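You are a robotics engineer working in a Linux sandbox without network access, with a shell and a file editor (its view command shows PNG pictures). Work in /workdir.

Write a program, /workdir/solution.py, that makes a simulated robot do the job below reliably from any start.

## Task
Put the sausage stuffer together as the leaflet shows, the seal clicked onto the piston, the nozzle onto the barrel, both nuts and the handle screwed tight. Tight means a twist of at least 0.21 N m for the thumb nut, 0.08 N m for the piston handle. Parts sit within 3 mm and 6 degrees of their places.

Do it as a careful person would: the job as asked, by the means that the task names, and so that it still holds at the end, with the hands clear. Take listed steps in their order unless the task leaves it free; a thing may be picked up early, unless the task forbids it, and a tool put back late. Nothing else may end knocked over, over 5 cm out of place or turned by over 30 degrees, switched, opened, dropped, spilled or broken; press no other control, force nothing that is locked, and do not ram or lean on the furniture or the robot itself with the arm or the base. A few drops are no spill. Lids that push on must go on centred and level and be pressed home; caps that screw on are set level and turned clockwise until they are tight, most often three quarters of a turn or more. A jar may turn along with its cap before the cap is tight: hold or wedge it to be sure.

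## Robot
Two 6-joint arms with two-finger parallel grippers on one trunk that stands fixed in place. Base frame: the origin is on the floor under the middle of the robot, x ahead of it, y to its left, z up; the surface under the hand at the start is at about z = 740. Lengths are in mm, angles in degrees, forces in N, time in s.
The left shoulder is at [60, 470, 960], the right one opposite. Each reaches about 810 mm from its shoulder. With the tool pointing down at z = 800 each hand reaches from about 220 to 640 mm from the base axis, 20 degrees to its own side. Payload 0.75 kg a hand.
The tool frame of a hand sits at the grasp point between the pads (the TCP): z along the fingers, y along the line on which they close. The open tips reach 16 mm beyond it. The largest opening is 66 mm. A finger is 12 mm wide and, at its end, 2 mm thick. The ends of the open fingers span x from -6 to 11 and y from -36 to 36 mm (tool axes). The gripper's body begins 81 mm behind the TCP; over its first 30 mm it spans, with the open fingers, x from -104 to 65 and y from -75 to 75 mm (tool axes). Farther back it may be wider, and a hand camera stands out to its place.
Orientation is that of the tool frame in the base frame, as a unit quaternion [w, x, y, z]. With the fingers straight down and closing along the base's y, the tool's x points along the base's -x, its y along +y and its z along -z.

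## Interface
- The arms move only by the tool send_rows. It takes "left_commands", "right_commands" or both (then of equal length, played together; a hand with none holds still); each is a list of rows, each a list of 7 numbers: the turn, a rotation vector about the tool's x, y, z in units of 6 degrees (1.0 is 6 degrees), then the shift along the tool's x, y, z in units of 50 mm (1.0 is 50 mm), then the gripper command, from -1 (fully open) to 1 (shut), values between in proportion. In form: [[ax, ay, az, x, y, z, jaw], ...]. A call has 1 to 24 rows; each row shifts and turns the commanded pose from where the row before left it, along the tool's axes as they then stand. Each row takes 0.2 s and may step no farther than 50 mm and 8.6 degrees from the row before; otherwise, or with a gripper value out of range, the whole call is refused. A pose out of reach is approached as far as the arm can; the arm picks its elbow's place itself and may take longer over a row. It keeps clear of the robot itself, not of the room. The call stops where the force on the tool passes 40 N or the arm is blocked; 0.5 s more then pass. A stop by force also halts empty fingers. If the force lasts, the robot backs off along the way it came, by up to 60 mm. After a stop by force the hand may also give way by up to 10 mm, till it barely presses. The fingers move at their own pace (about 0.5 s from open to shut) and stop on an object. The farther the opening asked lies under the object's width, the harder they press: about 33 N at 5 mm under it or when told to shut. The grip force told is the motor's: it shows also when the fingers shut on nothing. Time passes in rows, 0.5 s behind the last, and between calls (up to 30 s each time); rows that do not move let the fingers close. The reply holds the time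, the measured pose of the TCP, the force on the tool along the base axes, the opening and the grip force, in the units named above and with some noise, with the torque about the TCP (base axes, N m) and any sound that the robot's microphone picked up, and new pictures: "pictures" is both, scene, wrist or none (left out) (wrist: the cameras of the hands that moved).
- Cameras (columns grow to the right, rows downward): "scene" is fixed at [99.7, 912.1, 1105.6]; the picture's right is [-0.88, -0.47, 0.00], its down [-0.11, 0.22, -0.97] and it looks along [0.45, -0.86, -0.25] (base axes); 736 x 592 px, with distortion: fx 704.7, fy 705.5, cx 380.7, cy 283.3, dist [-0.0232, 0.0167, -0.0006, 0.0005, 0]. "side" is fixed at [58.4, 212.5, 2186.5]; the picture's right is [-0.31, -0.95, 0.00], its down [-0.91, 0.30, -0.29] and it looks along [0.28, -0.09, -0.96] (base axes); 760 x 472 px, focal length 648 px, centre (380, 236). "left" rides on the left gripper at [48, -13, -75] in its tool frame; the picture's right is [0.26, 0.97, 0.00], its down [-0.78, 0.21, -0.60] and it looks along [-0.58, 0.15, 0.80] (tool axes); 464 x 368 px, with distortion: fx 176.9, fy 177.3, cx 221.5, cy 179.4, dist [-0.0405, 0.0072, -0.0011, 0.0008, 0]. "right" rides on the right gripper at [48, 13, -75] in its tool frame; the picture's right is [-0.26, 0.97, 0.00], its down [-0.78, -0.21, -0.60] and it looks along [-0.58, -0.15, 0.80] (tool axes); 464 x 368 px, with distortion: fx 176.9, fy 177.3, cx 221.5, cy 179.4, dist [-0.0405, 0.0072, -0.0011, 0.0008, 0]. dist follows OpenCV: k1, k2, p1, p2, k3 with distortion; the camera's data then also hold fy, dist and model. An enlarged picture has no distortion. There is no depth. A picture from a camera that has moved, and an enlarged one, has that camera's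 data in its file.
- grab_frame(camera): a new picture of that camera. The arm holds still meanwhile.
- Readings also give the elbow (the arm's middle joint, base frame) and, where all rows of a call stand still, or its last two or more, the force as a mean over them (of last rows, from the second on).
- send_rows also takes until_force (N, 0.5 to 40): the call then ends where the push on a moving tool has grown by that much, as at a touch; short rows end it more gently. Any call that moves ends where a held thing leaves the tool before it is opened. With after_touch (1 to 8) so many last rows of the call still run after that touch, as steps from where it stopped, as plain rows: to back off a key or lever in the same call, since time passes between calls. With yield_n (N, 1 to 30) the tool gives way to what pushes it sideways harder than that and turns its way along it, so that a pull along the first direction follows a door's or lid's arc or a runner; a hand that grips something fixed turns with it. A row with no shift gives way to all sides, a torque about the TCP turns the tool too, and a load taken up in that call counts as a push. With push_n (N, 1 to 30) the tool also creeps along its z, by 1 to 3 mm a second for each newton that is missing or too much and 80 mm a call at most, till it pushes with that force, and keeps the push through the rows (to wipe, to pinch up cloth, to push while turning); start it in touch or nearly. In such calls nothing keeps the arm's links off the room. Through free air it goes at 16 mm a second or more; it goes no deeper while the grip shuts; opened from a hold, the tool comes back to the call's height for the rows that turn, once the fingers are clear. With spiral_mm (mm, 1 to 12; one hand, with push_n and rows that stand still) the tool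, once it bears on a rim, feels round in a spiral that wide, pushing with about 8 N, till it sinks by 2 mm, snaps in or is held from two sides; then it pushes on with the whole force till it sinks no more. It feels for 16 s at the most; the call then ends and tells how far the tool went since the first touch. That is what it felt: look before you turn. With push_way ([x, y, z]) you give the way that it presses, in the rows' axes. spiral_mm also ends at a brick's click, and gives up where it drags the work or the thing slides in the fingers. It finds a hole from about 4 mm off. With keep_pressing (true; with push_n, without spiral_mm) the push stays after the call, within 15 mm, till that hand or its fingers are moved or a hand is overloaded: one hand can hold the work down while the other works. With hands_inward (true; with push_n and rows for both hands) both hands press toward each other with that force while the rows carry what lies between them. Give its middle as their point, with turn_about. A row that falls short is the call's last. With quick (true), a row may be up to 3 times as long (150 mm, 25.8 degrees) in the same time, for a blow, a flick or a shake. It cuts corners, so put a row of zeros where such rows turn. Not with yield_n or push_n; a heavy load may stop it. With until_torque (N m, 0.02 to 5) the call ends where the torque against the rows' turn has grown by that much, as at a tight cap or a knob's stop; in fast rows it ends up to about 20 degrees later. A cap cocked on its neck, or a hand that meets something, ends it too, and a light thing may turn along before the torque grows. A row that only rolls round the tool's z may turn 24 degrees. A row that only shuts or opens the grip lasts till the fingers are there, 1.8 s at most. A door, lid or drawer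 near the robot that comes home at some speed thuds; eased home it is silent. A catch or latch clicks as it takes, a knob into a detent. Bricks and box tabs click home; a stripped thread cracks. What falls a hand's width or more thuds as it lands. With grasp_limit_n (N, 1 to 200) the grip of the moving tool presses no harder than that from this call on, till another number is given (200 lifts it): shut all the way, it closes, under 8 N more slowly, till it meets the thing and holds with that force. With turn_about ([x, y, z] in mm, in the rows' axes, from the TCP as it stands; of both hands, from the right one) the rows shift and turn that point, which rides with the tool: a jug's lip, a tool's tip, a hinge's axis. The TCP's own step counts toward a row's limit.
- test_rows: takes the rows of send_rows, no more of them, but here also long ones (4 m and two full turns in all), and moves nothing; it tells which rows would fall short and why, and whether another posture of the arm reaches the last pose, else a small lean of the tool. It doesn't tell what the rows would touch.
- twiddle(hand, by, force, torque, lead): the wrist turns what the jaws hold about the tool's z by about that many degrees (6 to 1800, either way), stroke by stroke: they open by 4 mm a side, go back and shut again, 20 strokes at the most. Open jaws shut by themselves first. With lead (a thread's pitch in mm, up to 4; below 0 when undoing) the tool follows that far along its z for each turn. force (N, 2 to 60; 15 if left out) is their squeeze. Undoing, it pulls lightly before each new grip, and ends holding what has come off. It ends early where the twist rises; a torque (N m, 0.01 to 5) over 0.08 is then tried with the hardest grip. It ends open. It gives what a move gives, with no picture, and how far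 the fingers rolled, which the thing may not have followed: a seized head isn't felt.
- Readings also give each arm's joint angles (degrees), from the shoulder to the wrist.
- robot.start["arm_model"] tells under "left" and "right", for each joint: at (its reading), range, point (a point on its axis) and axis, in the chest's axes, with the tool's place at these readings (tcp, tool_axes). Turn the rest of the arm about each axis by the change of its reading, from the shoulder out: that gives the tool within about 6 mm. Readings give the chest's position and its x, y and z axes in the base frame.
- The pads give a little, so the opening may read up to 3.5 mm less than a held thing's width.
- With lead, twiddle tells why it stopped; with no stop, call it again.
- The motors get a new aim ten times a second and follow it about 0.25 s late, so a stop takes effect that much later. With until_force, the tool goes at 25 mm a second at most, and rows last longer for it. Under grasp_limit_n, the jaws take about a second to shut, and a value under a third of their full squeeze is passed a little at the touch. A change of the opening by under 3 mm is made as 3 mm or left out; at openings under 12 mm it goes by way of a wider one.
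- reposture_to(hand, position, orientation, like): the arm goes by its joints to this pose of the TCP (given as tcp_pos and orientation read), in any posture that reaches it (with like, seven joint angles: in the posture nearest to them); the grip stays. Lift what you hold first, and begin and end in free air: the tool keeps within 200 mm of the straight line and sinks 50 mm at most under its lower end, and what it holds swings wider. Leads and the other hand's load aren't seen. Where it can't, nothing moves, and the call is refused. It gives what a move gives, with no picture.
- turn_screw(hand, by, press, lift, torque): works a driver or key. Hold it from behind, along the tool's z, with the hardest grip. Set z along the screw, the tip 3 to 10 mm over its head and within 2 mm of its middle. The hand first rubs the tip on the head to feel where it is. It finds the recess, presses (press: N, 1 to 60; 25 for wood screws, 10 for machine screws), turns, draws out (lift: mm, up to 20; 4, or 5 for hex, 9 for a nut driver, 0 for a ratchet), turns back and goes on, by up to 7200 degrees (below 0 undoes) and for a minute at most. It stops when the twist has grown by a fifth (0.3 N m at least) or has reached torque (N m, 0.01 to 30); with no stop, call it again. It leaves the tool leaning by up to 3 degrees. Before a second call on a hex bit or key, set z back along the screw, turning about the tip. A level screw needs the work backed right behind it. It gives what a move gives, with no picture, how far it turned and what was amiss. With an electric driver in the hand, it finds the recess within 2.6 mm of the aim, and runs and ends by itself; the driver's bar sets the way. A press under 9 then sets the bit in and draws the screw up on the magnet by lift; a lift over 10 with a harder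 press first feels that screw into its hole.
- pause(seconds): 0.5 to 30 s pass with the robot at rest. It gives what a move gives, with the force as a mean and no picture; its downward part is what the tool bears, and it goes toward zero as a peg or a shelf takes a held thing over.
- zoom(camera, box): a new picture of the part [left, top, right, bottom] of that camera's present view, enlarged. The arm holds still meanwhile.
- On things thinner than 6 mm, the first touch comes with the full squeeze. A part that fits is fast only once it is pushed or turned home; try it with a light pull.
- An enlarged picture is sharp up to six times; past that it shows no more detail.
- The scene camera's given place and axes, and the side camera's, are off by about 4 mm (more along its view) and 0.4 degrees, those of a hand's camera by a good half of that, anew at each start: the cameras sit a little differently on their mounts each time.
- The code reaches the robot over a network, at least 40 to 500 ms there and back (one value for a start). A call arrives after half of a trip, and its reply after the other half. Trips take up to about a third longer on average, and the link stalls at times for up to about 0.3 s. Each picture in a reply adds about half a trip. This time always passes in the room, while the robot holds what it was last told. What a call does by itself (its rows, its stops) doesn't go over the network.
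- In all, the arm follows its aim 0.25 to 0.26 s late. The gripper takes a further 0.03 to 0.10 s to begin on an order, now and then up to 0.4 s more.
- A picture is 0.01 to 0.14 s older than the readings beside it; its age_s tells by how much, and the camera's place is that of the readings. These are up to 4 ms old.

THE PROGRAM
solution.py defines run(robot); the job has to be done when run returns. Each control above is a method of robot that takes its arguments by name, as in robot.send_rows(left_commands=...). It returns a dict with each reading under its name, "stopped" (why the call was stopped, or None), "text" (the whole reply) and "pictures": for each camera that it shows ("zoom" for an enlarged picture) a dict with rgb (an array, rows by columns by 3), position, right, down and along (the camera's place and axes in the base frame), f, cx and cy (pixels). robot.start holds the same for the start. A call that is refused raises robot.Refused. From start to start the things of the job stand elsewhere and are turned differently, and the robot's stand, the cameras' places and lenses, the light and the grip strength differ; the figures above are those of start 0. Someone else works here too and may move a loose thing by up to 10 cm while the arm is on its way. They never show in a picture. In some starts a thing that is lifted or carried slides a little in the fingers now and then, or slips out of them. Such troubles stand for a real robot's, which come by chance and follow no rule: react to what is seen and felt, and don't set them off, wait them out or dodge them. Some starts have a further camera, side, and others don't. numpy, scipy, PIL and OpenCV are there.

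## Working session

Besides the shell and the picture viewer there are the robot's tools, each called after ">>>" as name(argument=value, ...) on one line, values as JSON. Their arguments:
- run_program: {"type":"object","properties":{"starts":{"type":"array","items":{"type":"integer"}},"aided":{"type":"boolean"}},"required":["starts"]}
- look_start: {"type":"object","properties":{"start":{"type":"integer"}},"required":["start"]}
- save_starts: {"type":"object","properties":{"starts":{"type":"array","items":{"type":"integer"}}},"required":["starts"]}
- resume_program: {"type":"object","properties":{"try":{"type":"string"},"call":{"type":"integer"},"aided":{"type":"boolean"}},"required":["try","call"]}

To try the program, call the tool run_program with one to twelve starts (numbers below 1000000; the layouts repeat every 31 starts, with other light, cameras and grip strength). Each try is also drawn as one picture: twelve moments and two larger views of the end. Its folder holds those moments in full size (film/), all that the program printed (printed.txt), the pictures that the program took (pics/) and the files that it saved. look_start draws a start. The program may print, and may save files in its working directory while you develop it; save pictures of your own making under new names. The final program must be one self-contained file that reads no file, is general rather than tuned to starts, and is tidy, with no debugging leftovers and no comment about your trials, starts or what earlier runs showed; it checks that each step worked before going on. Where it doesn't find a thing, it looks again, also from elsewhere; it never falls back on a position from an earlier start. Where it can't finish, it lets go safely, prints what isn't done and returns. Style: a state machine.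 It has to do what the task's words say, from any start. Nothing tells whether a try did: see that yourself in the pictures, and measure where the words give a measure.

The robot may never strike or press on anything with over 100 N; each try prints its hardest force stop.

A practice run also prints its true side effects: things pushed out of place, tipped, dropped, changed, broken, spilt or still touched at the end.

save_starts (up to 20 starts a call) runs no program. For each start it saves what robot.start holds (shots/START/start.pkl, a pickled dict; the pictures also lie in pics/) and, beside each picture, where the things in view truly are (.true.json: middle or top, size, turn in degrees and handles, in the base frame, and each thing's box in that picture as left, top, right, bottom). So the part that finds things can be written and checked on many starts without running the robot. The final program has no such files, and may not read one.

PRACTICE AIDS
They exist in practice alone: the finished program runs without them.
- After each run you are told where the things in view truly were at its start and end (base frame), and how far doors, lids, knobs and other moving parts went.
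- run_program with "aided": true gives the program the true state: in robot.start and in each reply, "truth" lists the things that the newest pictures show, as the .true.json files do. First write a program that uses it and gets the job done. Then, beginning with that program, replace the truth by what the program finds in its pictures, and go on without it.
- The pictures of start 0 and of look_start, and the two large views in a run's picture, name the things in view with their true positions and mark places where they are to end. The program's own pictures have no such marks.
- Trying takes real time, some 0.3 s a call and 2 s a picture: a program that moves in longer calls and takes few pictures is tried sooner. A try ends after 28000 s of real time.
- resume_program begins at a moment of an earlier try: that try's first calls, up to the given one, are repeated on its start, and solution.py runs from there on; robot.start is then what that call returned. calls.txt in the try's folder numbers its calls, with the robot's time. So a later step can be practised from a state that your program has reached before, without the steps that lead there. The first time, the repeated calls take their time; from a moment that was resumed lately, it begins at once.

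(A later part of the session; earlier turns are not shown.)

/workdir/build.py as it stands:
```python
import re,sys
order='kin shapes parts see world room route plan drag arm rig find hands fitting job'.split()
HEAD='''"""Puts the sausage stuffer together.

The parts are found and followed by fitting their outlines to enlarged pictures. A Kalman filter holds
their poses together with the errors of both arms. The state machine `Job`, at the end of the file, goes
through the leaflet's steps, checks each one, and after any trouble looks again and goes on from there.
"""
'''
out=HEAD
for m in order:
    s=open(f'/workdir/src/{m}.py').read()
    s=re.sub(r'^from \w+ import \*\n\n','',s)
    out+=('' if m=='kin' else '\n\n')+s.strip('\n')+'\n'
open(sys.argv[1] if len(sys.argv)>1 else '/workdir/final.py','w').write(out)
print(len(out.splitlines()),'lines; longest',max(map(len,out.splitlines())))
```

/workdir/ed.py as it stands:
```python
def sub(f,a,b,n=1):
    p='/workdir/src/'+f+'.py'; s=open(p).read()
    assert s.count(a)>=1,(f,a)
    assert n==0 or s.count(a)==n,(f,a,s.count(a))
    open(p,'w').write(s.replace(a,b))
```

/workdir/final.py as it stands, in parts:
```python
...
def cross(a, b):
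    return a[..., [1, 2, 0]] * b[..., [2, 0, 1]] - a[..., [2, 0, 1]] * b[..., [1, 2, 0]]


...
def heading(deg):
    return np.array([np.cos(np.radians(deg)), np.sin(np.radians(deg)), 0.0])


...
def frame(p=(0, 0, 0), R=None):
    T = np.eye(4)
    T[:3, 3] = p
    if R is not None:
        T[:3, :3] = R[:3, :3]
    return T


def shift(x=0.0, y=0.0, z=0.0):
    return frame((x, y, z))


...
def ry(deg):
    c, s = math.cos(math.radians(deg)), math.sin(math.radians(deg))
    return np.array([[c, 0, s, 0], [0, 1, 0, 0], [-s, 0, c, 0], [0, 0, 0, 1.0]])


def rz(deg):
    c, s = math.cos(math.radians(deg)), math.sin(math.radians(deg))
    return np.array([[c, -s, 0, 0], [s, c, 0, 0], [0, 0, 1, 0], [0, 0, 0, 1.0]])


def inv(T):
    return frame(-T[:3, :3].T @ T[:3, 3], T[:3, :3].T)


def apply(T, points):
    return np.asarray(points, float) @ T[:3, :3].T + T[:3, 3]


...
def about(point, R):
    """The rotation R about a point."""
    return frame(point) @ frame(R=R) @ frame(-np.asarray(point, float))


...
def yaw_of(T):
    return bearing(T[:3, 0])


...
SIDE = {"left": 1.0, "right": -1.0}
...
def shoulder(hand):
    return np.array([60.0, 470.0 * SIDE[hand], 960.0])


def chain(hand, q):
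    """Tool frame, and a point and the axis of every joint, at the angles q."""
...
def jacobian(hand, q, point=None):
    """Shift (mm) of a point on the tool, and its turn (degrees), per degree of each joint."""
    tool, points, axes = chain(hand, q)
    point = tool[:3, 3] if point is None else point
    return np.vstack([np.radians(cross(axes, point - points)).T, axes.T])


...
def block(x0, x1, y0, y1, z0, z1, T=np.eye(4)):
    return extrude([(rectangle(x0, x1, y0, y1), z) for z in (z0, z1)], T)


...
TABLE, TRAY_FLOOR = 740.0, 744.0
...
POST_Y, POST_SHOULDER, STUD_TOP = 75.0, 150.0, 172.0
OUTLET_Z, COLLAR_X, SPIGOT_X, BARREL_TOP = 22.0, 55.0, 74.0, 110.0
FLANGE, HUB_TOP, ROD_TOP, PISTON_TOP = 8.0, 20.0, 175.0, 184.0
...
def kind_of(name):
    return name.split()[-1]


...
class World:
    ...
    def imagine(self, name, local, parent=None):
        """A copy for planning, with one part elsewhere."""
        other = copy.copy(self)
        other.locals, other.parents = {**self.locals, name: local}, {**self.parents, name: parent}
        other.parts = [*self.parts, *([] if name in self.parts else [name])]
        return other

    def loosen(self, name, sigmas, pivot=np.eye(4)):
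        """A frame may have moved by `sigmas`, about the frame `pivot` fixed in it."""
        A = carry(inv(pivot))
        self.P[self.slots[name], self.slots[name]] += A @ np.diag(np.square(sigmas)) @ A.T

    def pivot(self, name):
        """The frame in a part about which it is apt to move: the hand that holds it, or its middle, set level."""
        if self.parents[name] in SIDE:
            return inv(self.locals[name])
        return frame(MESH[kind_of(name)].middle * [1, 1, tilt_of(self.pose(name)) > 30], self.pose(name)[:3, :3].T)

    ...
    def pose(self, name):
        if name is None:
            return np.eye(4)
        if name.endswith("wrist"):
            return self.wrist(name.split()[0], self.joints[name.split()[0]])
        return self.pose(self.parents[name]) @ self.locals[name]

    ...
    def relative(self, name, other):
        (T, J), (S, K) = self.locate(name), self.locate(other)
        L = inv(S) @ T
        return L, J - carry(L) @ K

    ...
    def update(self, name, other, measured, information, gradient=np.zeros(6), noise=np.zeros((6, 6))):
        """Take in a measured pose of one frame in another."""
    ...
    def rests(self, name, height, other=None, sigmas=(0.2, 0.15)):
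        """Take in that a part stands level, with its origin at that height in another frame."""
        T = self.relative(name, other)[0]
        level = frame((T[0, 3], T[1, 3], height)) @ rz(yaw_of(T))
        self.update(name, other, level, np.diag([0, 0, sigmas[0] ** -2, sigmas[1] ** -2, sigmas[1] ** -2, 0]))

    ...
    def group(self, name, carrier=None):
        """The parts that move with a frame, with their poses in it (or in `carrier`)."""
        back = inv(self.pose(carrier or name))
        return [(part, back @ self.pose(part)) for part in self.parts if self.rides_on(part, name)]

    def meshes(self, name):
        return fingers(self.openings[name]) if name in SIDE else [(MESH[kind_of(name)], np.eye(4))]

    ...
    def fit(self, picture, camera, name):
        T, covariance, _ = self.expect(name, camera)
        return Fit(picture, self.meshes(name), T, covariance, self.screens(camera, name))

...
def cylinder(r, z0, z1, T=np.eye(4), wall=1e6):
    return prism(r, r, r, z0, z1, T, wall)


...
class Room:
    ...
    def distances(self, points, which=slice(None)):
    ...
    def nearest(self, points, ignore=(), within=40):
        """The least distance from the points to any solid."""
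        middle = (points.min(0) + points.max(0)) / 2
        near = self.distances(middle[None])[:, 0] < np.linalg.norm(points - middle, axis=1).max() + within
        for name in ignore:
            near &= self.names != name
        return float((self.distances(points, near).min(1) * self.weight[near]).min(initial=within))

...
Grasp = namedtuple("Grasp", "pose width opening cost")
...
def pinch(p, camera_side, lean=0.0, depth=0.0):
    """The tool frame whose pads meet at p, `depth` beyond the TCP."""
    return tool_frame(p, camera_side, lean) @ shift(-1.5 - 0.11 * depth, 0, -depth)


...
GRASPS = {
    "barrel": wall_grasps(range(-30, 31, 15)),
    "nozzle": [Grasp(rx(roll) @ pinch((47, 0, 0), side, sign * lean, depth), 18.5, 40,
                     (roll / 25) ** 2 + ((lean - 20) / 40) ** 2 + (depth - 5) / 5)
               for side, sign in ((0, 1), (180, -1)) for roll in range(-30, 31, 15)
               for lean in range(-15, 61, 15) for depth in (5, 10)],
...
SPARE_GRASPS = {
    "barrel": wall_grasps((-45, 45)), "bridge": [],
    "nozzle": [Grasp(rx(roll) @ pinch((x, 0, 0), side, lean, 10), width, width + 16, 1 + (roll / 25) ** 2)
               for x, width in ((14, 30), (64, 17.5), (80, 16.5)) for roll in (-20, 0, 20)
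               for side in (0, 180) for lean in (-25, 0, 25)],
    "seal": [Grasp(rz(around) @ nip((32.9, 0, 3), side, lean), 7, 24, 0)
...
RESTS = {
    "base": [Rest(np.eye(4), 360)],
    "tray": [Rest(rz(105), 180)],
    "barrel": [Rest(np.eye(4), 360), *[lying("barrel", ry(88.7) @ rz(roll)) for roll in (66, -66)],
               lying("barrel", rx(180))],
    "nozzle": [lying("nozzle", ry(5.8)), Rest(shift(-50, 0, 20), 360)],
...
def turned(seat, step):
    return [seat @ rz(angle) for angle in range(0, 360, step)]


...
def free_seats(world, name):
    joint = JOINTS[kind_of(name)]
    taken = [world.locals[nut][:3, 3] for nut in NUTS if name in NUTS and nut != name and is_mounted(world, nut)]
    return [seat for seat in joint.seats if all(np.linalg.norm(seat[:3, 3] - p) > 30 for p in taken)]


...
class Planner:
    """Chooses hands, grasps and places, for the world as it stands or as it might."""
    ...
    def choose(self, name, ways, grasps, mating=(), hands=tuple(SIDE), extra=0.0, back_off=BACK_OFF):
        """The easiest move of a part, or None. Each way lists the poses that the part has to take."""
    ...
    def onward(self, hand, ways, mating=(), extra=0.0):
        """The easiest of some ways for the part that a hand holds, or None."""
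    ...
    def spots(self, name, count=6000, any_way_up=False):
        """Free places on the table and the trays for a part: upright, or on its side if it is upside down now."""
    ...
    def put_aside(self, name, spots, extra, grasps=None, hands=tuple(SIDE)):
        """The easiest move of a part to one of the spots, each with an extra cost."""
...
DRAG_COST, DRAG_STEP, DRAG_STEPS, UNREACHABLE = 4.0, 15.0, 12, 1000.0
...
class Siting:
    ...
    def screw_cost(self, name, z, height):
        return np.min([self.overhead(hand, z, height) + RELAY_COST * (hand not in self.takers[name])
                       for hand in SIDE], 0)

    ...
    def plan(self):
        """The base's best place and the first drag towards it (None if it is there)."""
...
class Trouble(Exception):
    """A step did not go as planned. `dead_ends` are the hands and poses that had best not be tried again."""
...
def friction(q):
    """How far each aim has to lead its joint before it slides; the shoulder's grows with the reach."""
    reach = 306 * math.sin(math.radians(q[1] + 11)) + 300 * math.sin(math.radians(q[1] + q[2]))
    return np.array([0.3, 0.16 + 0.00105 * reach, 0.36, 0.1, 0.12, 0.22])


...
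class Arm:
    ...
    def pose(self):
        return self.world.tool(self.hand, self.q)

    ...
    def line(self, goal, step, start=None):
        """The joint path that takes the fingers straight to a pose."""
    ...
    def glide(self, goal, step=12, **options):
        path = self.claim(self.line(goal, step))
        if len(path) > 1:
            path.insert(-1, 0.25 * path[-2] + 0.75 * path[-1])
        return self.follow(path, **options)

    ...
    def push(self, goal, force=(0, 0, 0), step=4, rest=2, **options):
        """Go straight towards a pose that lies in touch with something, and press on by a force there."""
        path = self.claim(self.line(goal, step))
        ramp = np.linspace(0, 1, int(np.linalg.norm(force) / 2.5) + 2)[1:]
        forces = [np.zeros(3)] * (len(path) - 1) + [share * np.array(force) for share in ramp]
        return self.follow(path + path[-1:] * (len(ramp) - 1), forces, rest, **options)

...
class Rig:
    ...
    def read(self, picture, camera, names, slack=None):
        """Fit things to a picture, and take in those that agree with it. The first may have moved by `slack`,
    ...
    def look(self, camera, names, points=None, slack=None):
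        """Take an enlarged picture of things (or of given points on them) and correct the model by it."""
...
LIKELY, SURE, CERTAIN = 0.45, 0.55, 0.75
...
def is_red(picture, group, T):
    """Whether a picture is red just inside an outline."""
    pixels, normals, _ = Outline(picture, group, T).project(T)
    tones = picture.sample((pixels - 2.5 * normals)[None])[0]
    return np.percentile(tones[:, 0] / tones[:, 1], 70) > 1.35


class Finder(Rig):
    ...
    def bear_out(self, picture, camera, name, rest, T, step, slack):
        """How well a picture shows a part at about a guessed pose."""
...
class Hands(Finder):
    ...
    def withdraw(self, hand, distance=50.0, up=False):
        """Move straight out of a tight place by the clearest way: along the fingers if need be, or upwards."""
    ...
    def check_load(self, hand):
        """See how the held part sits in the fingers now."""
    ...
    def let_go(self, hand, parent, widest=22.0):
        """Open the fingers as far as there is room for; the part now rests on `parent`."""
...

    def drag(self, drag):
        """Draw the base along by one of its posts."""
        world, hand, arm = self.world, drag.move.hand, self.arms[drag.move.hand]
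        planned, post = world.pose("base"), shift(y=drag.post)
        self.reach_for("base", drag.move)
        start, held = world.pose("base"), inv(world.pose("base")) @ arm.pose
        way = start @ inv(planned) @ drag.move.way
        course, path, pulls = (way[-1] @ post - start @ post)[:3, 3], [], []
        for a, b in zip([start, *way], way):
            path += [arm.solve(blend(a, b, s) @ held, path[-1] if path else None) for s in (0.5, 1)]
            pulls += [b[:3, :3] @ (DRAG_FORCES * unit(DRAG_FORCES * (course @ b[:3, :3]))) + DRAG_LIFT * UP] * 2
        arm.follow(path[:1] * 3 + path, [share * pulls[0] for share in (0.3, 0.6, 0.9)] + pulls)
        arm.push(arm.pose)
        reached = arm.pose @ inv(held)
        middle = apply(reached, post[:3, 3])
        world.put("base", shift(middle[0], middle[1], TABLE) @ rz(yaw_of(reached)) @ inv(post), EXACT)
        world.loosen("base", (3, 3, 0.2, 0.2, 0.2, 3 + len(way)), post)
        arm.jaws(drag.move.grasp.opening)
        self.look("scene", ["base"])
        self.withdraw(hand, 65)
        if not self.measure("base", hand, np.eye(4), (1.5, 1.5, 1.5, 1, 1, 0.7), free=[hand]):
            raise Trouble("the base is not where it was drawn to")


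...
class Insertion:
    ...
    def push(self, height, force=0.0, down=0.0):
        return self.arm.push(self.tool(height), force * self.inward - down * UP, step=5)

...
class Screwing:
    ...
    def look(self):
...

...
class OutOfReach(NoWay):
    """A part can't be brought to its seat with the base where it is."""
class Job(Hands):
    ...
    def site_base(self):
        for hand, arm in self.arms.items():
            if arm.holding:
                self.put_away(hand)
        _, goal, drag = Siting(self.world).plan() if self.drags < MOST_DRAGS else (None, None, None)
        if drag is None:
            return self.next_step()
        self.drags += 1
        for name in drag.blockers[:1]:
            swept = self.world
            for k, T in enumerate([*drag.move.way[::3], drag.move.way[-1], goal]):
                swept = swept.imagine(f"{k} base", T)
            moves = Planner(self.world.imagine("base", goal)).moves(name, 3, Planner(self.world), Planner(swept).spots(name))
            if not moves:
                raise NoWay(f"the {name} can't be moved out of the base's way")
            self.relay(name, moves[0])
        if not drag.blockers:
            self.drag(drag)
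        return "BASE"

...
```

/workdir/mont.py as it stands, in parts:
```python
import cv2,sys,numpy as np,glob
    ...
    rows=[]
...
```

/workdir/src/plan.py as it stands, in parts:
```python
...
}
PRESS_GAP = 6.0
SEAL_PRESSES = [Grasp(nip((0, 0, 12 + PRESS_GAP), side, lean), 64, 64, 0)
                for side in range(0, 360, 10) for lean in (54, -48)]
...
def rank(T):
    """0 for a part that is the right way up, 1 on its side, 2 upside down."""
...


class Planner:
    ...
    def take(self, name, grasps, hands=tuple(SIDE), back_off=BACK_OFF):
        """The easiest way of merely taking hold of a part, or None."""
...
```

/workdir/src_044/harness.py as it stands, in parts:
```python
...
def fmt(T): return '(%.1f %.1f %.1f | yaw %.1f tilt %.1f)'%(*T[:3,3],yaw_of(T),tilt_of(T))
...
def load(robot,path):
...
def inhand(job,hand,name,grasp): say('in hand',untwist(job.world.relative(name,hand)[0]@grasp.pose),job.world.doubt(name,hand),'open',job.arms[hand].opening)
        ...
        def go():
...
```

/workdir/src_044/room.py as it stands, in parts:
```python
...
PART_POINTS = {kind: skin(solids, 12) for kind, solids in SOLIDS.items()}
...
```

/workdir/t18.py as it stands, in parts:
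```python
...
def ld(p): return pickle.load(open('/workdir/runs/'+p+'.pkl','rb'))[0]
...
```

```bash
cd /workdir && grep -n "jacobian(\|\.group(.*,\|\.ray(\|\.rests(" src/{harness,dev}.py t3[0-9].py t2[0-9].py | head; python3 - <<'E'
from ed import sub
sub('parts','''    blocks = [block(-23, 23, -76, 76, -101, -76), block(-38, 25, -22, 22, -200, -101), block(25, 65, y - 12, y + 12, -100, -80),
              block(-23.5, 23.5, -24, 24, -14, 14, shift(-88, 0, -121) @ ry(27)), block(-72, -38, -22, 22, -140, -112)]
''','''    blocks = [block(-23, 23, -76, 76, -101, -76), block(-38, 25, -22, 22, -200, -101),
              block(25, 65, y - 12, y + 12, -100, -80), block(-72, -38, -22, 22, -140, -112),
              block(-23.5, 23.5, -24, 24, -14, 14, shift(-88, 0, -121) @ ry(27))]
''')
sub('room','''             *[cylinder(r, 0, z, shift(y=y)) for y in (POST_Y, -POST_Y) for r, z in ((8, POST_SHOULDER), (4, STUD_TOP))]],
''','''             *[cylinder(radius, 0, top, shift(y=y))
               for y in (POST_Y, -POST_Y) for radius, top in ((8, POST_SHOULDER), (4, STUD_TOP))]],
''')
sub('room','''    "piston": [cylinder(36, 0, FLANGE), cylinder(29, 0, HUB_TOP), cylinder(7.8, 0, ROD_TOP), cylinder(4, 0, PISTON_TOP)],
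''','''    "piston": [cylinder(r, 0, top) for r, top in ((36, FLANGE), (29, HUB_TOP), (7.8, ROD_TOP), (4, PISTON_TOP))],
''')
sub('room','''        points += [apply(T, np.c_[ring, np.full(len(ring), z)]) for z in np.linspace(-hz, hz, int(2 * hz / spacing) + 2)]
''','''        levels = np.linspace(-hz, hz, int(2 * hz / spacing) + 2)
        points += [apply(T, np.c_[ring, np.full(len(ring), z)]) for z in levels]
''')
sub('plan','''    return [Grasp(rz(around) @ pinch((39.5, 0, BARREL_TOP - 10), side, lean), 3 + (lean / 24) ** 2, 26, (lean / 20) ** 2)
''','''    rim = (39.5, 0, BARREL_TOP - 10)
    return [Grasp(rz(around) @ pinch(rim, side, lean), 3 + (lean / 24) ** 2, 26, (lean / 20) ** 2)
''')
sub('plan','''        target = self.world.pose(joint.target)
        return np.array([[target @ frame(x * joint.out) @ seat for x in steps] for seat in free_seats(self.world, name)])
''','''        target, seats = self.world.pose(joint.target), free_seats(self.world, name)
        return np.array([[target @ frame(x * joint.out) @ seat for x in steps] for seat in seats])
''')
sub('plan','''    def spots(self, name, count=6000, any_way_up=False):''','''    def spots(self, name, any_way_up=False):''')
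sub('plan','''        world, kind, scatter = self.world, kind_of(name), np.random.default_rng(0)
''','''        world, kind, scatter, count = self.world, kind_of(name), np.random.default_rng(0), 6000
''')
sub('plan','''        poses = places @ scatter.choice([T for rest in rests for T in turned(rest, max(RESTS[kind][0].period, 60))], count)
''','''        alike = [T for rest in rests for T in turned(rest, max(RESTS[kind][0].period, 60))]
        poses = places @ scatter.choice(alike, count)
''')
sub('plan','''    def put_aside(self, name, spots, extra, grasps=None, hands=tuple(SIDE)):''','''    def put_aside(self, name, spots, extra):''')
sub('plan','''shoulder(hand))) for hand in hands]
        guess''','''shoulder(hand))) for hand in SIDE]
        guess''')
sub('plan','''        grasps = grasps or GRASPS[kind_of(name)] + SPARE_GRASPS[kind_of(name)]
        return self.choose(name, ways, grasps, hands=hands, extra=extra[order])
''','''        return self.choose(name, ways, GRASPS[kind_of(name)] + SPARE_GRASPS[kind_of(name)], extra=extra[order])
''')
sub('plan','''        world, grasps = self.world, GRASPS[kind_of(name)]
        G, onward, remote''','''        grasps = GRASPS[kind_of(name)]
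        G, onward, remote''')
sub('plan','''            for extra, further in [(onward[:-1], 0)] * 4 + [(nearer[:-1], relays - 1)] * 3 * (not direct and relays > 1):
''','''            tries = [(onward[:-1], 0)] * 4 + [(nearer[:-1], relays - 1)] * 3 * (not direct and relays > 1)
            for extra, further in tries:
''')
sub('drag','''        cost += np.min([sum((self.screw_cost(nut, middle + 1j * y * facing, TABLE + 210) for nut, y in zip(nuts, posts)),
                            np.zeros(len(middle))) for posts in ((POST_Y, -POST_Y), (-POST_Y, POST_Y))], 0)
''','''        posts = [middle + 1j * y * facing for y in (POST_Y, -POST_Y)]
        cost += np.minimum(*[sum(self.screw_cost(nut, post, TABLE + 210) for nut, post in zip(nuts, order))
                             for order in (posts, posts[::-1])])
''')
sub('drag','''        posts, steps = (a.ravel() for a in np.meshgrid([POST_Y, -POST_Y], DRAG_STEP * np.exp(np.arange(24) * 1j * np.pi / 12)))
''','''        posts, steps = np.tile([POST_Y, -POST_Y], 24), DRAG_STEP * np.exp(np.arange(24).repeat(2) * 1j * np.pi / 12)
''')
sub('arm','''            sliding = (pulled != 0) & ((travel > 0.8) | ((self.q - before) * pulled > 0.05) | (error * pulled > friction(q)))
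''','''            moved = (travel > 0.8) | ((self.q - before) * pulled > 0.05)
            sliding = (pulled != 0) & (moved | (error * pulled > friction(q)))
''')
sub('arm','''    def line(self, goal, step, start=None):''','''    def line(self, goal, step):''')
sub('arm','''        start, path = self.pose if start is None else start, [self.q]''','''        start, path = self.pose, [self.q]''')
sub('arm','''    def push(self, goal, force=(0, 0, 0), step=4, rest=2, **options):''','''    def push(self, goal, force=(0, 0, 0), step=4):''')
sub('arm','''(len(ramp) - 1), forces, rest, **options)''','''(len(ramp) - 1), forces, 2)''')
sub('find','''        sure = (angle is not None and fit.score > SURE and fit.count > 40 and fit.surprise < 4.5
                and framed.mean() > 0.8 and (kind == "tray" or (framed & shown).mean() > 0.6)
                and (kind not in ("bridge", "seal") or fit.score > 0.9 or is_red(picture, world.meshes(name), fit.pose)))
''','''        sure = (angle is not None and fit.score > SURE and fit.count > 40 and fit.surprise < 4.5
                and framed.mean() > 0.8 and (kind == "tray" or (framed & shown).mean() > 0.6))
        if sure and kind in ("bridge", "seal"):
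            sure = fit.score > 0.9 or is_red(picture, world.meshes(name), fit.pose)
''')
sub('find','''        sightings = [self.bear_out(picture, camera, name, rest, T, step, slack) for rest, T in guesses for slack in slacks]
''','''        sightings = [self.bear_out(picture, camera, name, *guess, step, slack) for guess in guesses for slack in slacks]
''')
sub('job','''            moves = Planner(self.world.imagine("base", goal)).moves(name, 3, Planner(self.world), Planner(swept).spots(name))
''','''            spots = Planner(swept).spots(name)
            moves = Planner(self.world.imagine("base", goal)).moves(name, 3, Planner(self.world), spots)
''')
sub('see','''
    def ray(self, pixels):
        xy = (np.asarray(pixels, float) - self.centre) / self.f
        return np.concatenate([xy, np.ones_like(xy[..., :1])], -1)
''','')
sub('world','''    def rests(self, name, height, other=None, sigmas=(0.2, 0.15)):
        """Take in that a part stands level, with its origin at that height in another frame."""
        T = self.relative(name, other)[0]
        level = frame((T[0, 3], T[1, 3], height)) @ rz(yaw_of(T))
        self.update(name, other, level, np.diag([0, 0, sigmas[0] ** -2, sigmas[1] ** -2, sigmas[1] ** -2, 0]))

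''','')
sub('world','''    def group(self, name, carrier=None):
        """The parts that move with a frame, with their poses in it (or in `carrier`)."""
        back = inv(self.pose(carrier or name))''','''    def group(self, name):
        """The parts that move with a frame, with their poses in it."""
        back = inv(self.pose(name))''')
sub('world','''    def update(self, name, other, measured, information, gradient=np.zeros(6), noise=np.zeros((6, 6))):''','''    def update(self, name, other, measured, information, gradient, noise):''')
sub('kin','''def jacobian(hand, q, point=None):
    """Shift (mm) of a point on the tool, and its turn (degrees), per degree of each joint."""
    tool, points, axes = chain(hand, q)
    point = tool[:3, 3] if point is None else point
    return np.vstack([np.radians(cross(axes, point - points)).T, axes.T])''','''def jacobian(hand, q):
    """Shift (mm) and turn (degrees) of the tool per degree of each joint."""
    tool, points, axes = chain(hand, q)
    return np.vstack([np.radians(cross(axes, tool[:3, 3] - points)).T, axes.T])''')
sub('kin','''import numpy as np
import cv2
''','''import cv2
import numpy as np
''')
sub('rig','''free=(), looks=5, slack=None):''','''free=(), slack=None):''')
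sub('rig','''        for _ in range(looks):''','''        for _ in range(5):''')
E
grep -n "\.push(\|spots(" src/{arm,rig,find,hands,fitting,job,plan,drag}.py | cut -c1-150; python3 build.py final.py; python3 unused.py
```

```text
src/hands.py:112:        arm.push(tool(-2), -2 * UP)
src/hands.py:113:        arm.push(arm.pose)
src/hands.py:124:        spots = planner.spots(name, any_way_up=True)
src/hands.py:148:        arm.push(arm.pose)
src/fitting.py:87:        return self.arm.push(self.tool(height), force * self.inward - down * UP, step=5)
src/fitting.py:93:            self.push(gate - 6, 2)
src/fitting.py:95:                self.push(gate - 6, 6)
src/fitting.py:103:            self.arm.push(self.tool(gate + 6))
src/fitting.py:110:            self.push(-1, harder * force)
src/fitting.py:113:                self.arm.push(self.arm.pose)
src/fitting.py:115:        self.arm.push(self.tool(self.joint.entry + 6))
src/fitting.py:122:        self.push(caught, 3)
src/fitting.py:131:        self.arm.push(self.arm.pose)
src/fitting.py:189:            arm.push(arm.pose, -press * UP)
src/fitting.py:192:        arm.push(arm.pose)
src/job.py:110:            spots = Planner(swept).spots(name)
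src/job.py:198:                    insertion.push(0, force, down * force)
src/job.py:199:            insertion.arm.push(insertion.arm.pose)
src/job.py:205:        insertion.arm.push(insertion.tool(insertion.joint.entry + 10))
src/job.py:216:            insertion.push(0)
src/job.py:256:        arm.push(tool(6))
src/job.py:260:                arm.push(tool(0), -force * UP)
src/job.py:261:        arm.push(tool(22))
src/job.py:324:            arm.push(arm.pose)
src/plan.py:214:    def spots(self, name, any_way_up=False):
src/plan.py:259:            spots = self.spots(name) if spots is None else spots
2999 lines; longest 120
unused []
twice []
long []
methods []
attrs set()
funcs ['run']
never set run state
```

```bash
cd /workdir && cat > t44.py <<'E'
from t18 import *
OUT=[Grasp(shift(x,0,OUTLET_Z)@rx(roll)@pinch((0,0,0),side,lean,depth),22,opening,(lean/30)**2+(depth-8)/4+(x-62)/4+(opening<36))
     for x in (62,66) for roll in range(0,360,15) for side in (0,180) for lean in (0,15,-15,30,-30) for depth,opening in ((8,38),(12,32))]
if __name__=='__main__':
  for p in ('045_start65/state_81','045_start72/state_137','045_start73/state_144'):
    j=ld(p); W=j.world; m=Planner(W).take('barrel',OUT); print(p,m and (m.cost,m.hand,fmt(W.pose('barrel')@m.grasp.pose),m.grasp[1:]))
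E
python3 t44.py; python3 mont.py 3 520 1 runs/045_start65/film/11* runs/045_start72/film/11* runs/045_start73/film/11*
```

```text
045_start65/state_81 (np.float64(5.495533947598373), 'right', '(423.5 -64.8 762.5 | yaw -120.3 tilt 157.7)', (22, 32, 2.25))
045_start72/state_137 (np.float64(1.8357885349050087), 'left', '(558.9 226.6 764.9 | yaw 130.3 tilt 157.0)', (22, 38, 0.0))
045_start73/state_144 (np.float64(2.703180257427125), 'right', '(248.7 40.9 783.5 | yaw -111.7 tilt 159.3)', (22, 38, 0.25))
```

View /workdir/v/a.png

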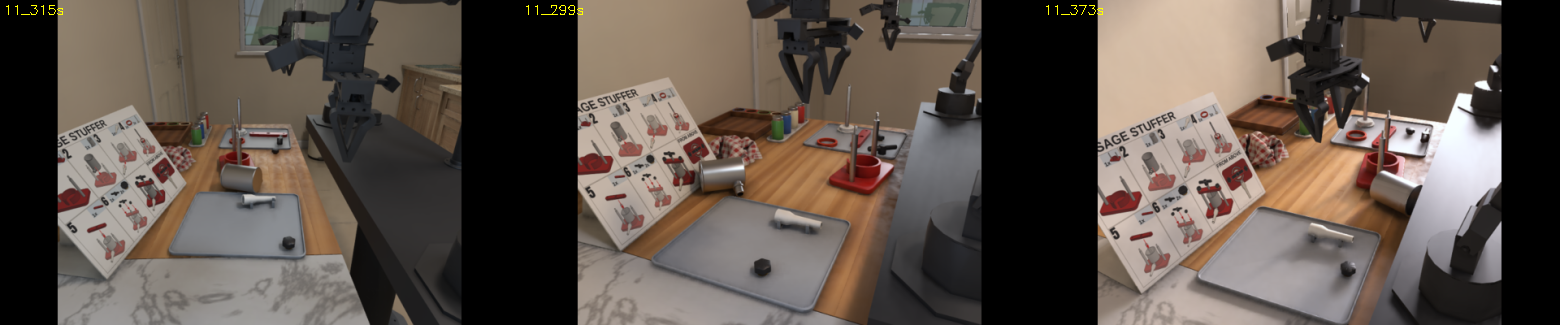

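```bash
cd /workdir && cat > solution.py <<'E'
import sys; sys.path.insert(0,'/workdir/src')
from harness import *
OUT=[Grasp(shift(x,0,OUTLET_Z)@rx(roll)@pinch((0,0,0),side,lean,depth),22,opening,(lean/30)**2+(depth-8)/4+(x-62)/4+(opening<36))
     for x in (62,66) for roll in range(0,360,15) for side in (0,180) for lean in (0,15,-15,30,-30) for depth,opening in ((8,38),(12,32))]
def run(robot):
    job=load(robot,'/workdir/runs/045_start72/state_137.pkl')
    m=Planner(job.world).take('barrel',OUT)
    job.take('barrel',m); inhand(job,m.hand,'barrel',m.grasp); job.look('scene',['barrel'])
    a=job.arms[m.hand]
    job.go(m.hand,shift(-100,0,10)@a.pose@rz(0)); job.check_load(m.hand); inhand(job,m.hand,'barrel',m.grasp); job.look('scene',['barrel'])
E
```

```text
(no output)
```

>>> resume_program(try="045_start72", call=137)

```text
start 72: the program crashed; ended at 225 s after 14 calls; force stops 0; side effects: none; picture: runs/046_start72/film.png
truly, at the start (base frame, mm): stuffer base middle [379.0, 87.0, 826.0], turned 14.0 degrees; stuffer barrel middle [491.0, 458.0, 799.0], turned -91.0 degrees; stuffer piston middle [431.0, -382.0, 836.0], turned -14.0 degrees; guide bridge middle [358.0, -300.0, 751.0], turned -94.0 degrees; sausage nozzle middle [367.0, 325.0, 764.0], turned -91.0 degrees; piston seal middle [460.0, -210.0, 750.0], turned -91.0 degrees; thumb nut middle [379.0, 479.0, 754.0], turned 149.0 degrees; thumb nut middle [293.0, -321.0, 754.0], turned 131.0 degrees; piston handle middle [268.0, -190.0, 759.0], turned -145.0 degrees; parts tray middle [426.0, 399.0, 752.0], turned -91.0 degrees; leaflet middle [771.0, 327.0, 873.0], turned -86.0 degrees; parts tray middle [373.0, -301.0, 745.0], turned -94.0 degrees; oregano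 shaker middle [645.0, -201.0, 786.0], turned -90.0 degrees; fennel shaker middle [645.0, -277.0, 786.0], turned -90.0 degrees; checked napkin middle [711.0, 1.0, 764.0], its own corners [[616.0, -13.0, 741.0], [667.0, 84.0, 740.0], [750.0, 71.0, 741.0], [738.0, -130.0, 743.0]], 24% lying open
truly, at the end (base frame, mm): stuffer base middle [293.0, 8.0, 826.0], turned 78.0 degrees; stuffer barrel middle [614.0, 224.0, 773.0], turned 131.0 degrees; stuffer piston middle [431.0, -382.0, 836.0], turned -14.0 degrees; guide bridge middle [358.0, -300.0, 751.0], turned -94.0 degrees; sausage nozzle middle [368.0, 325.0, 764.0], turned -91.0 degrees; piston seal middle [460.0, -210.0, 750.0], turned -91.0 degrees; thumb nut middle [379.0, 480.0, 754.0], turned 150.0 degrees; thumb nut middle [293.0, -321.0, 754.0], turned 131.0 degrees; piston handle middle [268.0, -190.0, 759.0], turned -145.0 degrees; parts tray middle [427.0, 399.0, 752.0], turned -91.0 degrees; leaflet middle [772.0, 327.0, 873.0], turned -86.0 degrees; checked napkin middle [711.0, 1.0, 764.0], its own corners [[616.0, -13.0, 741.0], [667.0, 84.0, 740.0], [750.0, 71.0, 741.0], [738.0, -130.0, 743.0]], 24% lying open; parts tray middle [373.0, -301.0, 745.0], turned -94.0 degrees; chili shaker middle [645.0, -429.0, 786.0], turned -90.0 degrees; oregano shaker middle [645.0, -201.0, 786.0], turned -90.0 degrees; parmesan shaker middle [645.0, -353.0, 786.0], turned -90.0 degrees
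Traceback (most recent call last):
  File "solution.py", line 8, in run
    job.take('barrel',m); inhand(job,m.hand,'barrel',m.grasp); job.look('scene',['barrel'])
    ~~~~~~~~^^^^^^^^^^^^
  File "/workdir/src/hands.py", line 74, in take
    self.reach_for(name, move)
    ~~~~~~~~~~~~~~^^^^^^^^^^^^
  File "/workdir/src/harness.py", line 114, in w
    r=o(self,*a,**k)
  File "/workdir/src/hands.py", line 69, in reach_for
    raise Trouble(f"the fingers did not close on the {name}", (hand, tool(0)))
arm.Trouble: the fingers did not close on the barrel
```

```bash
cd /workdir && cat runs/046_start72/log.txt | cut -c1-200; ls runs/046_start72/ov; python3 mont.py 3 520 1 runs/046_start72/ov/*
```

```text
 REACH barrel left cost 1.8 lean 23 (579.9 168.2 780.4 | yaw 130.3 tilt 89.0) to  call 137
  pic facing -1.0
  pic 137 left f=434: barrel 0.82 n308 s1.2 w3 -0.3 -0.8 -0.0 0.1 -0.0 -0.3
  pic facing -1.0
  pic 138 left f=345: barrel 0.83 n299 s2.2 w20 -0.6 -0.2 -0.1 0.5 -0.0 -0.7
  pic facing -1.0
  pic 139 left f=366: barrel 0.90 n324 s1.4 w2 -0.4 -0.0 0.1 0.1 0.0 -0.3
137.jpg
138.jpg
139.jpg
```

View /workdir/v/a.png

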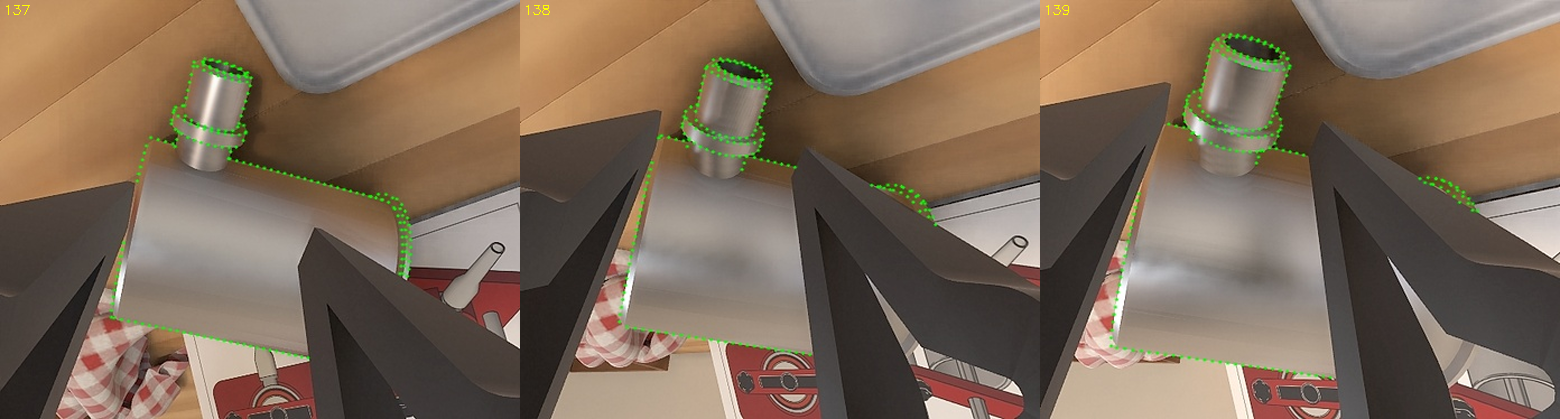

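```bash
cd /workdir && sed -i 's/for x in (62,66)/for x in (68,)/' solution.py
```

```text
(no output)
```

>>> resume_program(try="045_start72", call=137)

```text
start 72: the program ran to its end; ended at 236 s after 23 calls; force stops 0; side effects: sp barrel is still touched; picture: runs/047_start72/film.png
truly, at the start (base frame, mm): stuffer base middle [379.0, 87.0, 826.0], turned 14.0 degrees; stuffer barrel middle [491.0, 458.0, 799.0], turned -91.0 degrees; stuffer piston middle [431.0, -382.0, 836.0], turned -14.0 degrees; guide bridge middle [358.0, -300.0, 751.0], turned -94.0 degrees; sausage nozzle middle [367.0, 325.0, 764.0], turned -91.0 degrees; piston seal middle [460.0, -210.0, 750.0], turned -91.0 degrees; thumb nut middle [379.0, 479.0, 754.0], turned 149.0 degrees; thumb nut middle [293.0, -321.0, 754.0], turned 131.0 degrees; piston handle middle [268.0, -190.0, 759.0], turned -145.0 degrees; parts tray middle [426.0, 399.0, 752.0], turned -91.0 degrees; leaflet middle [771.0, 327.0, 873.0], turned -86.0 degrees; parts tray middle [373.0, -301.0, 745.0], turned -94.0 degrees; oregano shaker middle [645.0, -201.0, 786.0], turned -90.0 degrees; fennel shaker middle [645.0, -277.0, 786.0], turned -90.0 degrees; checked napkin middle [711.0, 1.0, 764.0], its own corners [[616.0, -13.0, 741.0], [667.0, 84.0, 740.0], [750.0, 71.0, 741.0], [738.0, -130.0, 743.0]], 24% lying open
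truly, at the end (base frame, mm): stuffer base middle [293.0, 8.0, 826.0], turned 78.0 degrees; stuffer barrel middle [500.0, 218.0, 787.0], turned 99.0 degrees; stuffer piston middle [431.0, -382.0, 836.0], turned -14.0 degrees; guide bridge middle [358.0, -300.0, 751.0], turned -94.0 degrees; sausage nozzle middle [368.0, 324.0, 764.0], turned -91.0 degrees; piston seal middle [460.0, -210.0, 750.0], turned -91.0 degrees; thumb nut middle [379.0, 480.0, 754.0], turned 150.0 degrees; thumb nut middle [293.0, -321.0, 754.0], turned 131.0 degrees; piston handle middle [268.0, -190.0, 759.0], turned -145.0 degrees; parts tray middle [427.0, 399.0, 752.0], turned -91.0 degrees; leaflet middle [772.0, 327.0, 873.0], turned -86.0 degrees; parts tray middle [373.0, -301.0, 745.0], turned -94.0 degrees; checked napkin middle [711.0, 1.0, 764.0], its own corners [[616.0, -13.0, 741.0], [667.0, 84.0, 740.0], [750.0, 71.0, 741.0], [738.0, -130.0, 743.0]], 24% lying open; chili shaker middle [645.0, -429.0, 786.0], turned -90.0 degrees; parmesan shaker middle [645.0, -353.0, 786.0], turned -90.0 degrees
```

```bash
cd /workdir && cat runs/047_start72/log.txt | cut -c1-200; python3 mont.py 4 400 1 $(ls runs/047_start72/ov/* | tail -8)
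```

```text
 REACH barrel left cost 5.6 lean 30 (579.9 168.2 780.4 | yaw 130.3 tilt 89.0) to  call 137
  pic facing -1.0
  pic 137 left f=460: barrel 0.84 n337 s1.4 w3 -0.6 -0.5 -1.0 0.2 0.1 -0.2
  pic facing -1.0
  pic 138 left f=345: barrel 0.79 n294 s1.2 w2 -0.2 -0.4 0.0 0.0 -0.0 -0.2
  pic facing -1.0
  pic 139 left f=357: barrel 0.73 n292 s1.3 w1 -0.1 -0.2 0.4 -0.1 -0.0 -0.2
  gripped tool (554.0 223.6 764.5 | yaw 137.3 tilt 149.7) open 21.3 F [-3.6  1.1  6.8] M [0.01 0.02 0.06] call 154
  pic facing 1.0
  pic 140 left f=238: barrel 0.77 n194 s4.1 w6 -2.2 -13.0 6.5 2.8 5.2 10.5
in hand [-1.99  0.38  1.07  2.35 11.95  0.62] [0.55 0.57 0.49 0.45 0.26 0.32] open 21.3
  pic facing -1.0
  pic 141 scene f=3800: barrel 0.94 n950 s3.9 w5 1.4 0.1 -0.2 1.6 -0.4 0.2
  pic facing -1.0
  pic 142 left f=271: barrel 0.72 n244 s2.2 w3 -1.1 -3.5 2.8 0.4 2.0 2.8
in hand [-2.73  0.51  1.5   3.99 15.41  1.04] [0.58 0.5  0.43 0.33 0.21 0.26] open 21.3
  pic facing 1.0
  pic 143 scene f=3623: barrel 1.05 n908 s2.9 w4 1.6 1.5 0.8 0.9 -0.0 0.0
```

View /workdir/v/a.png

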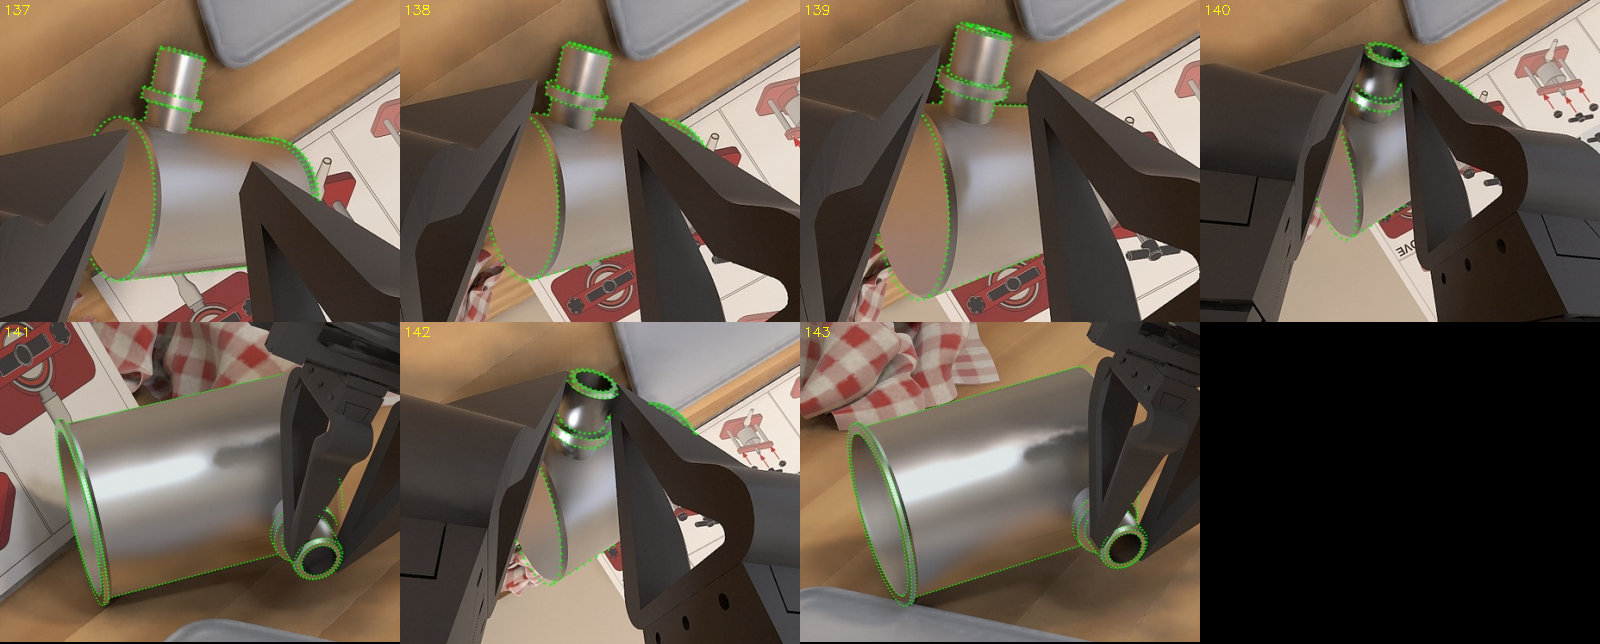

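```bash
cd /workdir && python3 - <<'E'
from ed import sub
sub('plan','''PRESS_GAP = 6.0
''','''# Grasps that will do for sliding the barrel, but not for lifting it.
OUTLET_GRASPS = [Grasp(shift(68, 0, OUTLET_Z) @ rx(roll) @ pinch((0, 0, 0), side, lean, depth), 22, opening, depth / 8)
                 for roll in range(0, 360, 15) for side in (0, 180) for lean in (0, 15, -15)
                 for depth, opening in ((8, 38), (12, 32))]
PRESS_GAP = 6.0
''')
s=open('/workdir/src/plan.py').read()
s+='''
    def swivel(self):
        """The move that slides the lying barrel round to where it can be taken by its mouth, or None."""
        def room(T):
            return self.rooms["left"].nearest(apply(T, PART_POINTS["barrel"]), ["table", "barrel"])

        at, ways, costs = self.world.pose("barrel"), [], []
        middle, least = apply(at, (0, 0, BARREL_TOP / 2)), min(room(at) - 1, 3)
        for course in [length * heading(side) for length in (30, 80, 140) for side in range(0, 360, 45)]:
            for angle in range(-150, 151, 30):
                way = [frame(s * course) @ about(middle, rz(s * angle)) @ at for s in np.arange(1, 8) / 7]
                if all(room(T) > least for T in way):
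                    move = Planner(self.world.imagine("barrel", way[-1])).take("barrel", GRASPS["barrel"])
                    ways += [way] * bool(move)
                    costs += [move.cost + abs(angle) / 90 + np.linalg.norm(course) / 100] if move else []
        return self.choose("barrel", ways, OUTLET_GRASPS, self.rooms["left"].names, extra=np.array(costs))
'''
open('/workdir/src/plan.py','w').write(s)
sub('hands','''    def drag(self, drag):''','''    def swivel(self, move):
        """Slide the lying barrel round by its outlet."""
        world, arm = self.world, self.arms[move.hand]
        planned = world.pose("barrel")
        self.take("barrel", move, 0)
        held = inv(planned) @ arm.pose
        for T in move.way:
            arm.glide(shift(z=6) @ T @ held)
        arm.push(move.way[-1] @ held)
        self.let_go(move.hand, None)
        self.withdraw(move.hand)
        world.loosen("barrel", (4, 4, 2, 3, 3, 4), world.pivot("barrel"))
        if not self.look(move.hand, ["barrel"], slack=SHOVED):
            raise Trouble("the barrel did not stay where it was slid to")

    def drag(self, drag):''')
sub('job','''        if not moves:
            raise OutOfReach(f"the {name} can't be brought to its place")
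''','''        if not moves:
            move = name == "barrel" and rank(world.pose(name)) == 1 and Planner(world).swivel()
            if not move:
                raise OutOfReach(f"the {name} can't be brought to its place")
            return self.swivel(move)
''')
E
cat > t44.py <<'E'
from t18 import *
for p in ('045_start65/state_81','045_start72/state_137','045_start73/state_144'):
    j=ld(p); W=j.world; t=time.time(); m=Planner(W).swivel(); print(p,fmt(W.pose('barrel')),m and (m.cost,m.hand,fmt(m.way[-1]),m.grasp[1:]),time.time()-t)
    if m: print([ (round(x.cost,1),x.hand) for x in Planner(W.imagine('barrel',m.way[-1])).moves('barrel')])
E
python3 t44.py
```

```text
045_start65/state_81 (429.2 -10.6 788.2 | yaw -117.7 tilt 94.5) None 0.08714437484741211
045_start72/state_137 (579.9 168.2 780.4 | yaw 130.3 tilt 89.0) (np.float64(6.56602196219554), 'left', '(463.4 152.1 780.4 | yaw 160.3 tilt 89.0)', (22, 32, 1.5)) 0.933161735534668
[(np.float64(2.8), 'left')]
045_start73/state_144 (292.1 90.6 781.4 | yaw -111.7 tilt 90.0) (np.float64(9.875036464194444), 'left', '(329.0 56.5 781.4 | yaw -171.7 tilt 90.0)', (22, 32, 1.5)) 1.6766252517700195
[(np.float64(8.6), 'left')]
```

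```bash
cd /workdir && cat > t45.py <<'E'
from t18 import *
j=ld('045_start65/state_81'); W=j.world; P=Planner(W); at=W.pose('barrel'); r=P.rooms['left']
print({p:fmt(W.pose(p)) for p in W.parts})
d=r.distances(apply(at,PART_POINTS['barrel'])).min(1); print([(n,round(float(x))) for n,x in zip(r.names,d) if x<60 and n!='barrel'])
E
python3 t45.py; ls runs/045_start65/ov | wc -l; grep -A40 "^TROUBLE BARREL Dropped" runs/045_start65/log.txt | grep "barrel" | cut -c1-150
```

```text
{'base': '(502.1 -191.3 740.0 | yaw -169.9 tilt 0.1)', 'left tray': '(472.1 140.8 740.0 | yaw 175.7 tilt 0.1)', 'nozzle': '(473.0 70.9 764.0 | yaw -166.9 tilt 0.0)', 'first nut': '(358.8 250.3 744.0 | yaw 15.5 tilt 0.1)', 'right tray': '(428.9 -526.7 740.0 | yaw 176.5 tilt 0.1)', 'piston': '(510.7 -589.1 744.0 | yaw -3.5 tilt 0.1)', 'bridge': '(370.5 -552.3 744.0 | yaw 84.7 tilt 0.1)', 'seal': '(518.3 -469.1 744.0 | yaw -0.6 tilt 0.0)', 'handle': '(323.6 -442.1 744.0 | yaw 79.1 tilt 0.1)', 'second nut': '(350.3 -339.7 740.0 | yaw 19.4 tilt 0.0)', 'barrel': '(429.2 -10.6 788.2 | yaw -117.7 tilt 94.5)'}
[(np.str_('table'), -7), (np.str_('base'), 2), (np.str_('base'), 52), (np.str_('base'), 24), (np.str_('base'), 28), (np.str_('left tray'), 0), (np.str_('table'), 6), (np.str_('cradle'), 25), (np.str_('nozzle'), 27), (np.str_('nozzle'), 31)]
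228
TROUBLE BARREL Dropped('the barrel was let fall') call 53
   at run > go > fit_barrel > bring > fetch > relay > put_down > go > travel > _follow
  pic 59 sweep left barrel f=421 step 10.4 0.5s: 1.04 (432 7); 0.93 (530 -14); 0.87 (519 -59)
  pic 60 sweep left barrel f=784 step 6.1 0.2s: 1.03 (429 -9); 0.93 (529 -53); 0.74 (434 -49)
  pic 61 try left barrel tilt89 level f=784 score 0.64 n320 s4.5 (430.0 -15.9 777.2 | yaw -110.6 tilt 88.8)
  pic 62 try left barrel tilt89 lean f=784 score 0.92 n330 s4.4 (428.2 -9.0 786.6 | yaw -115.3 tilt 92.8)
  pic 63 try left barrel tilt89 level f=784 score 0.81 n379 s4.3 (530.8 -52.6 782.8 | yaw -113.3 tilt 88.6)
  pic 64 try left barrel tilt89 lean f=784 score 0.69 n389 s4.1 (530.3 -49.1 787.8 | yaw -112.3 tilt 89.7)
  pic 65 try left barrel tilt180 level f=784 score 0.05 n495 s1.7 (467.8 -18.4 850.1 | yaw 21.6 tilt 179.9)
  pic 66 try left barrel tilt180 lean f=784 score 0.13 n490 s2.7 (469.7 -16.4 845.7 | yaw 26.6 tilt 176.4)
  pic 67 try left barrel tilt89 level f=784 score 0.61 n321 s1.0 (429.5 -14.5 779.0 | yaw -110.6 tilt 88.8)
  pic 68 try left barrel tilt89 lean f=784 score 0.92 n330 s0.9 (428.2 -9.0 786.7 | yaw -115.0 tilt 92.8)
  pic 69 try left barrel tilt89 level f=784 score 0.64 n320 s4.0 (430.0 -16.2 776.8 | yaw -110.6 tilt 88.8)
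  pic 70 try left barrel tilt89 lean f=784 score 0.93 n333 s4.1 (428.2 -9.1 786.6 | yaw -114.7 tilt 92.8)
  pic 71 try left barrel tilt89 level f=784 score 0.72 n364 s1.9 (528.9 -54.3 780.4 | yaw -114.5 tilt 88.0)
  pic 72 try left barrel tilt89 lean f=784 score 0.76 n356 s1.0 (528.7 -53.0 781.3 | yaw -115.2 tilt 87.2)
  pic 73 try left barrel tilt89 level f=784 score 0.47 n435 s0.9 (429.4 -14.2 779.6 | yaw 68.3 tilt 88.7)
  pic 74 try left barrel tilt89 lean f=784 score 0.71 n448 s1.2 (428.2 -9.1 786.6 | yaw 67.5 tilt 92.8)
  pic 75 sweep left barrel f=791 step 6.3 0.2s: 0.96 (430 -17); 0.95 (526 -56); 0.70 (453 -87)
  pic 76 try left barrel tilt89 level f=791 score 0.61 n325 s0.5 (429.2 -13.3 780.6 | yaw -110.5 tilt 88.7)
  pic 77 try left barrel tilt89 lean f=791 score 0.85 n332 s1.1 (429.1 -10.3 785.8 | yaw -116.6 tilt 94.5)
  pic 78 try left barrel tilt89 level f=791 score 0.71 n368 s2.6 (529.0 -53.9 780.5 | yaw -114.4 tilt 87.9)
```

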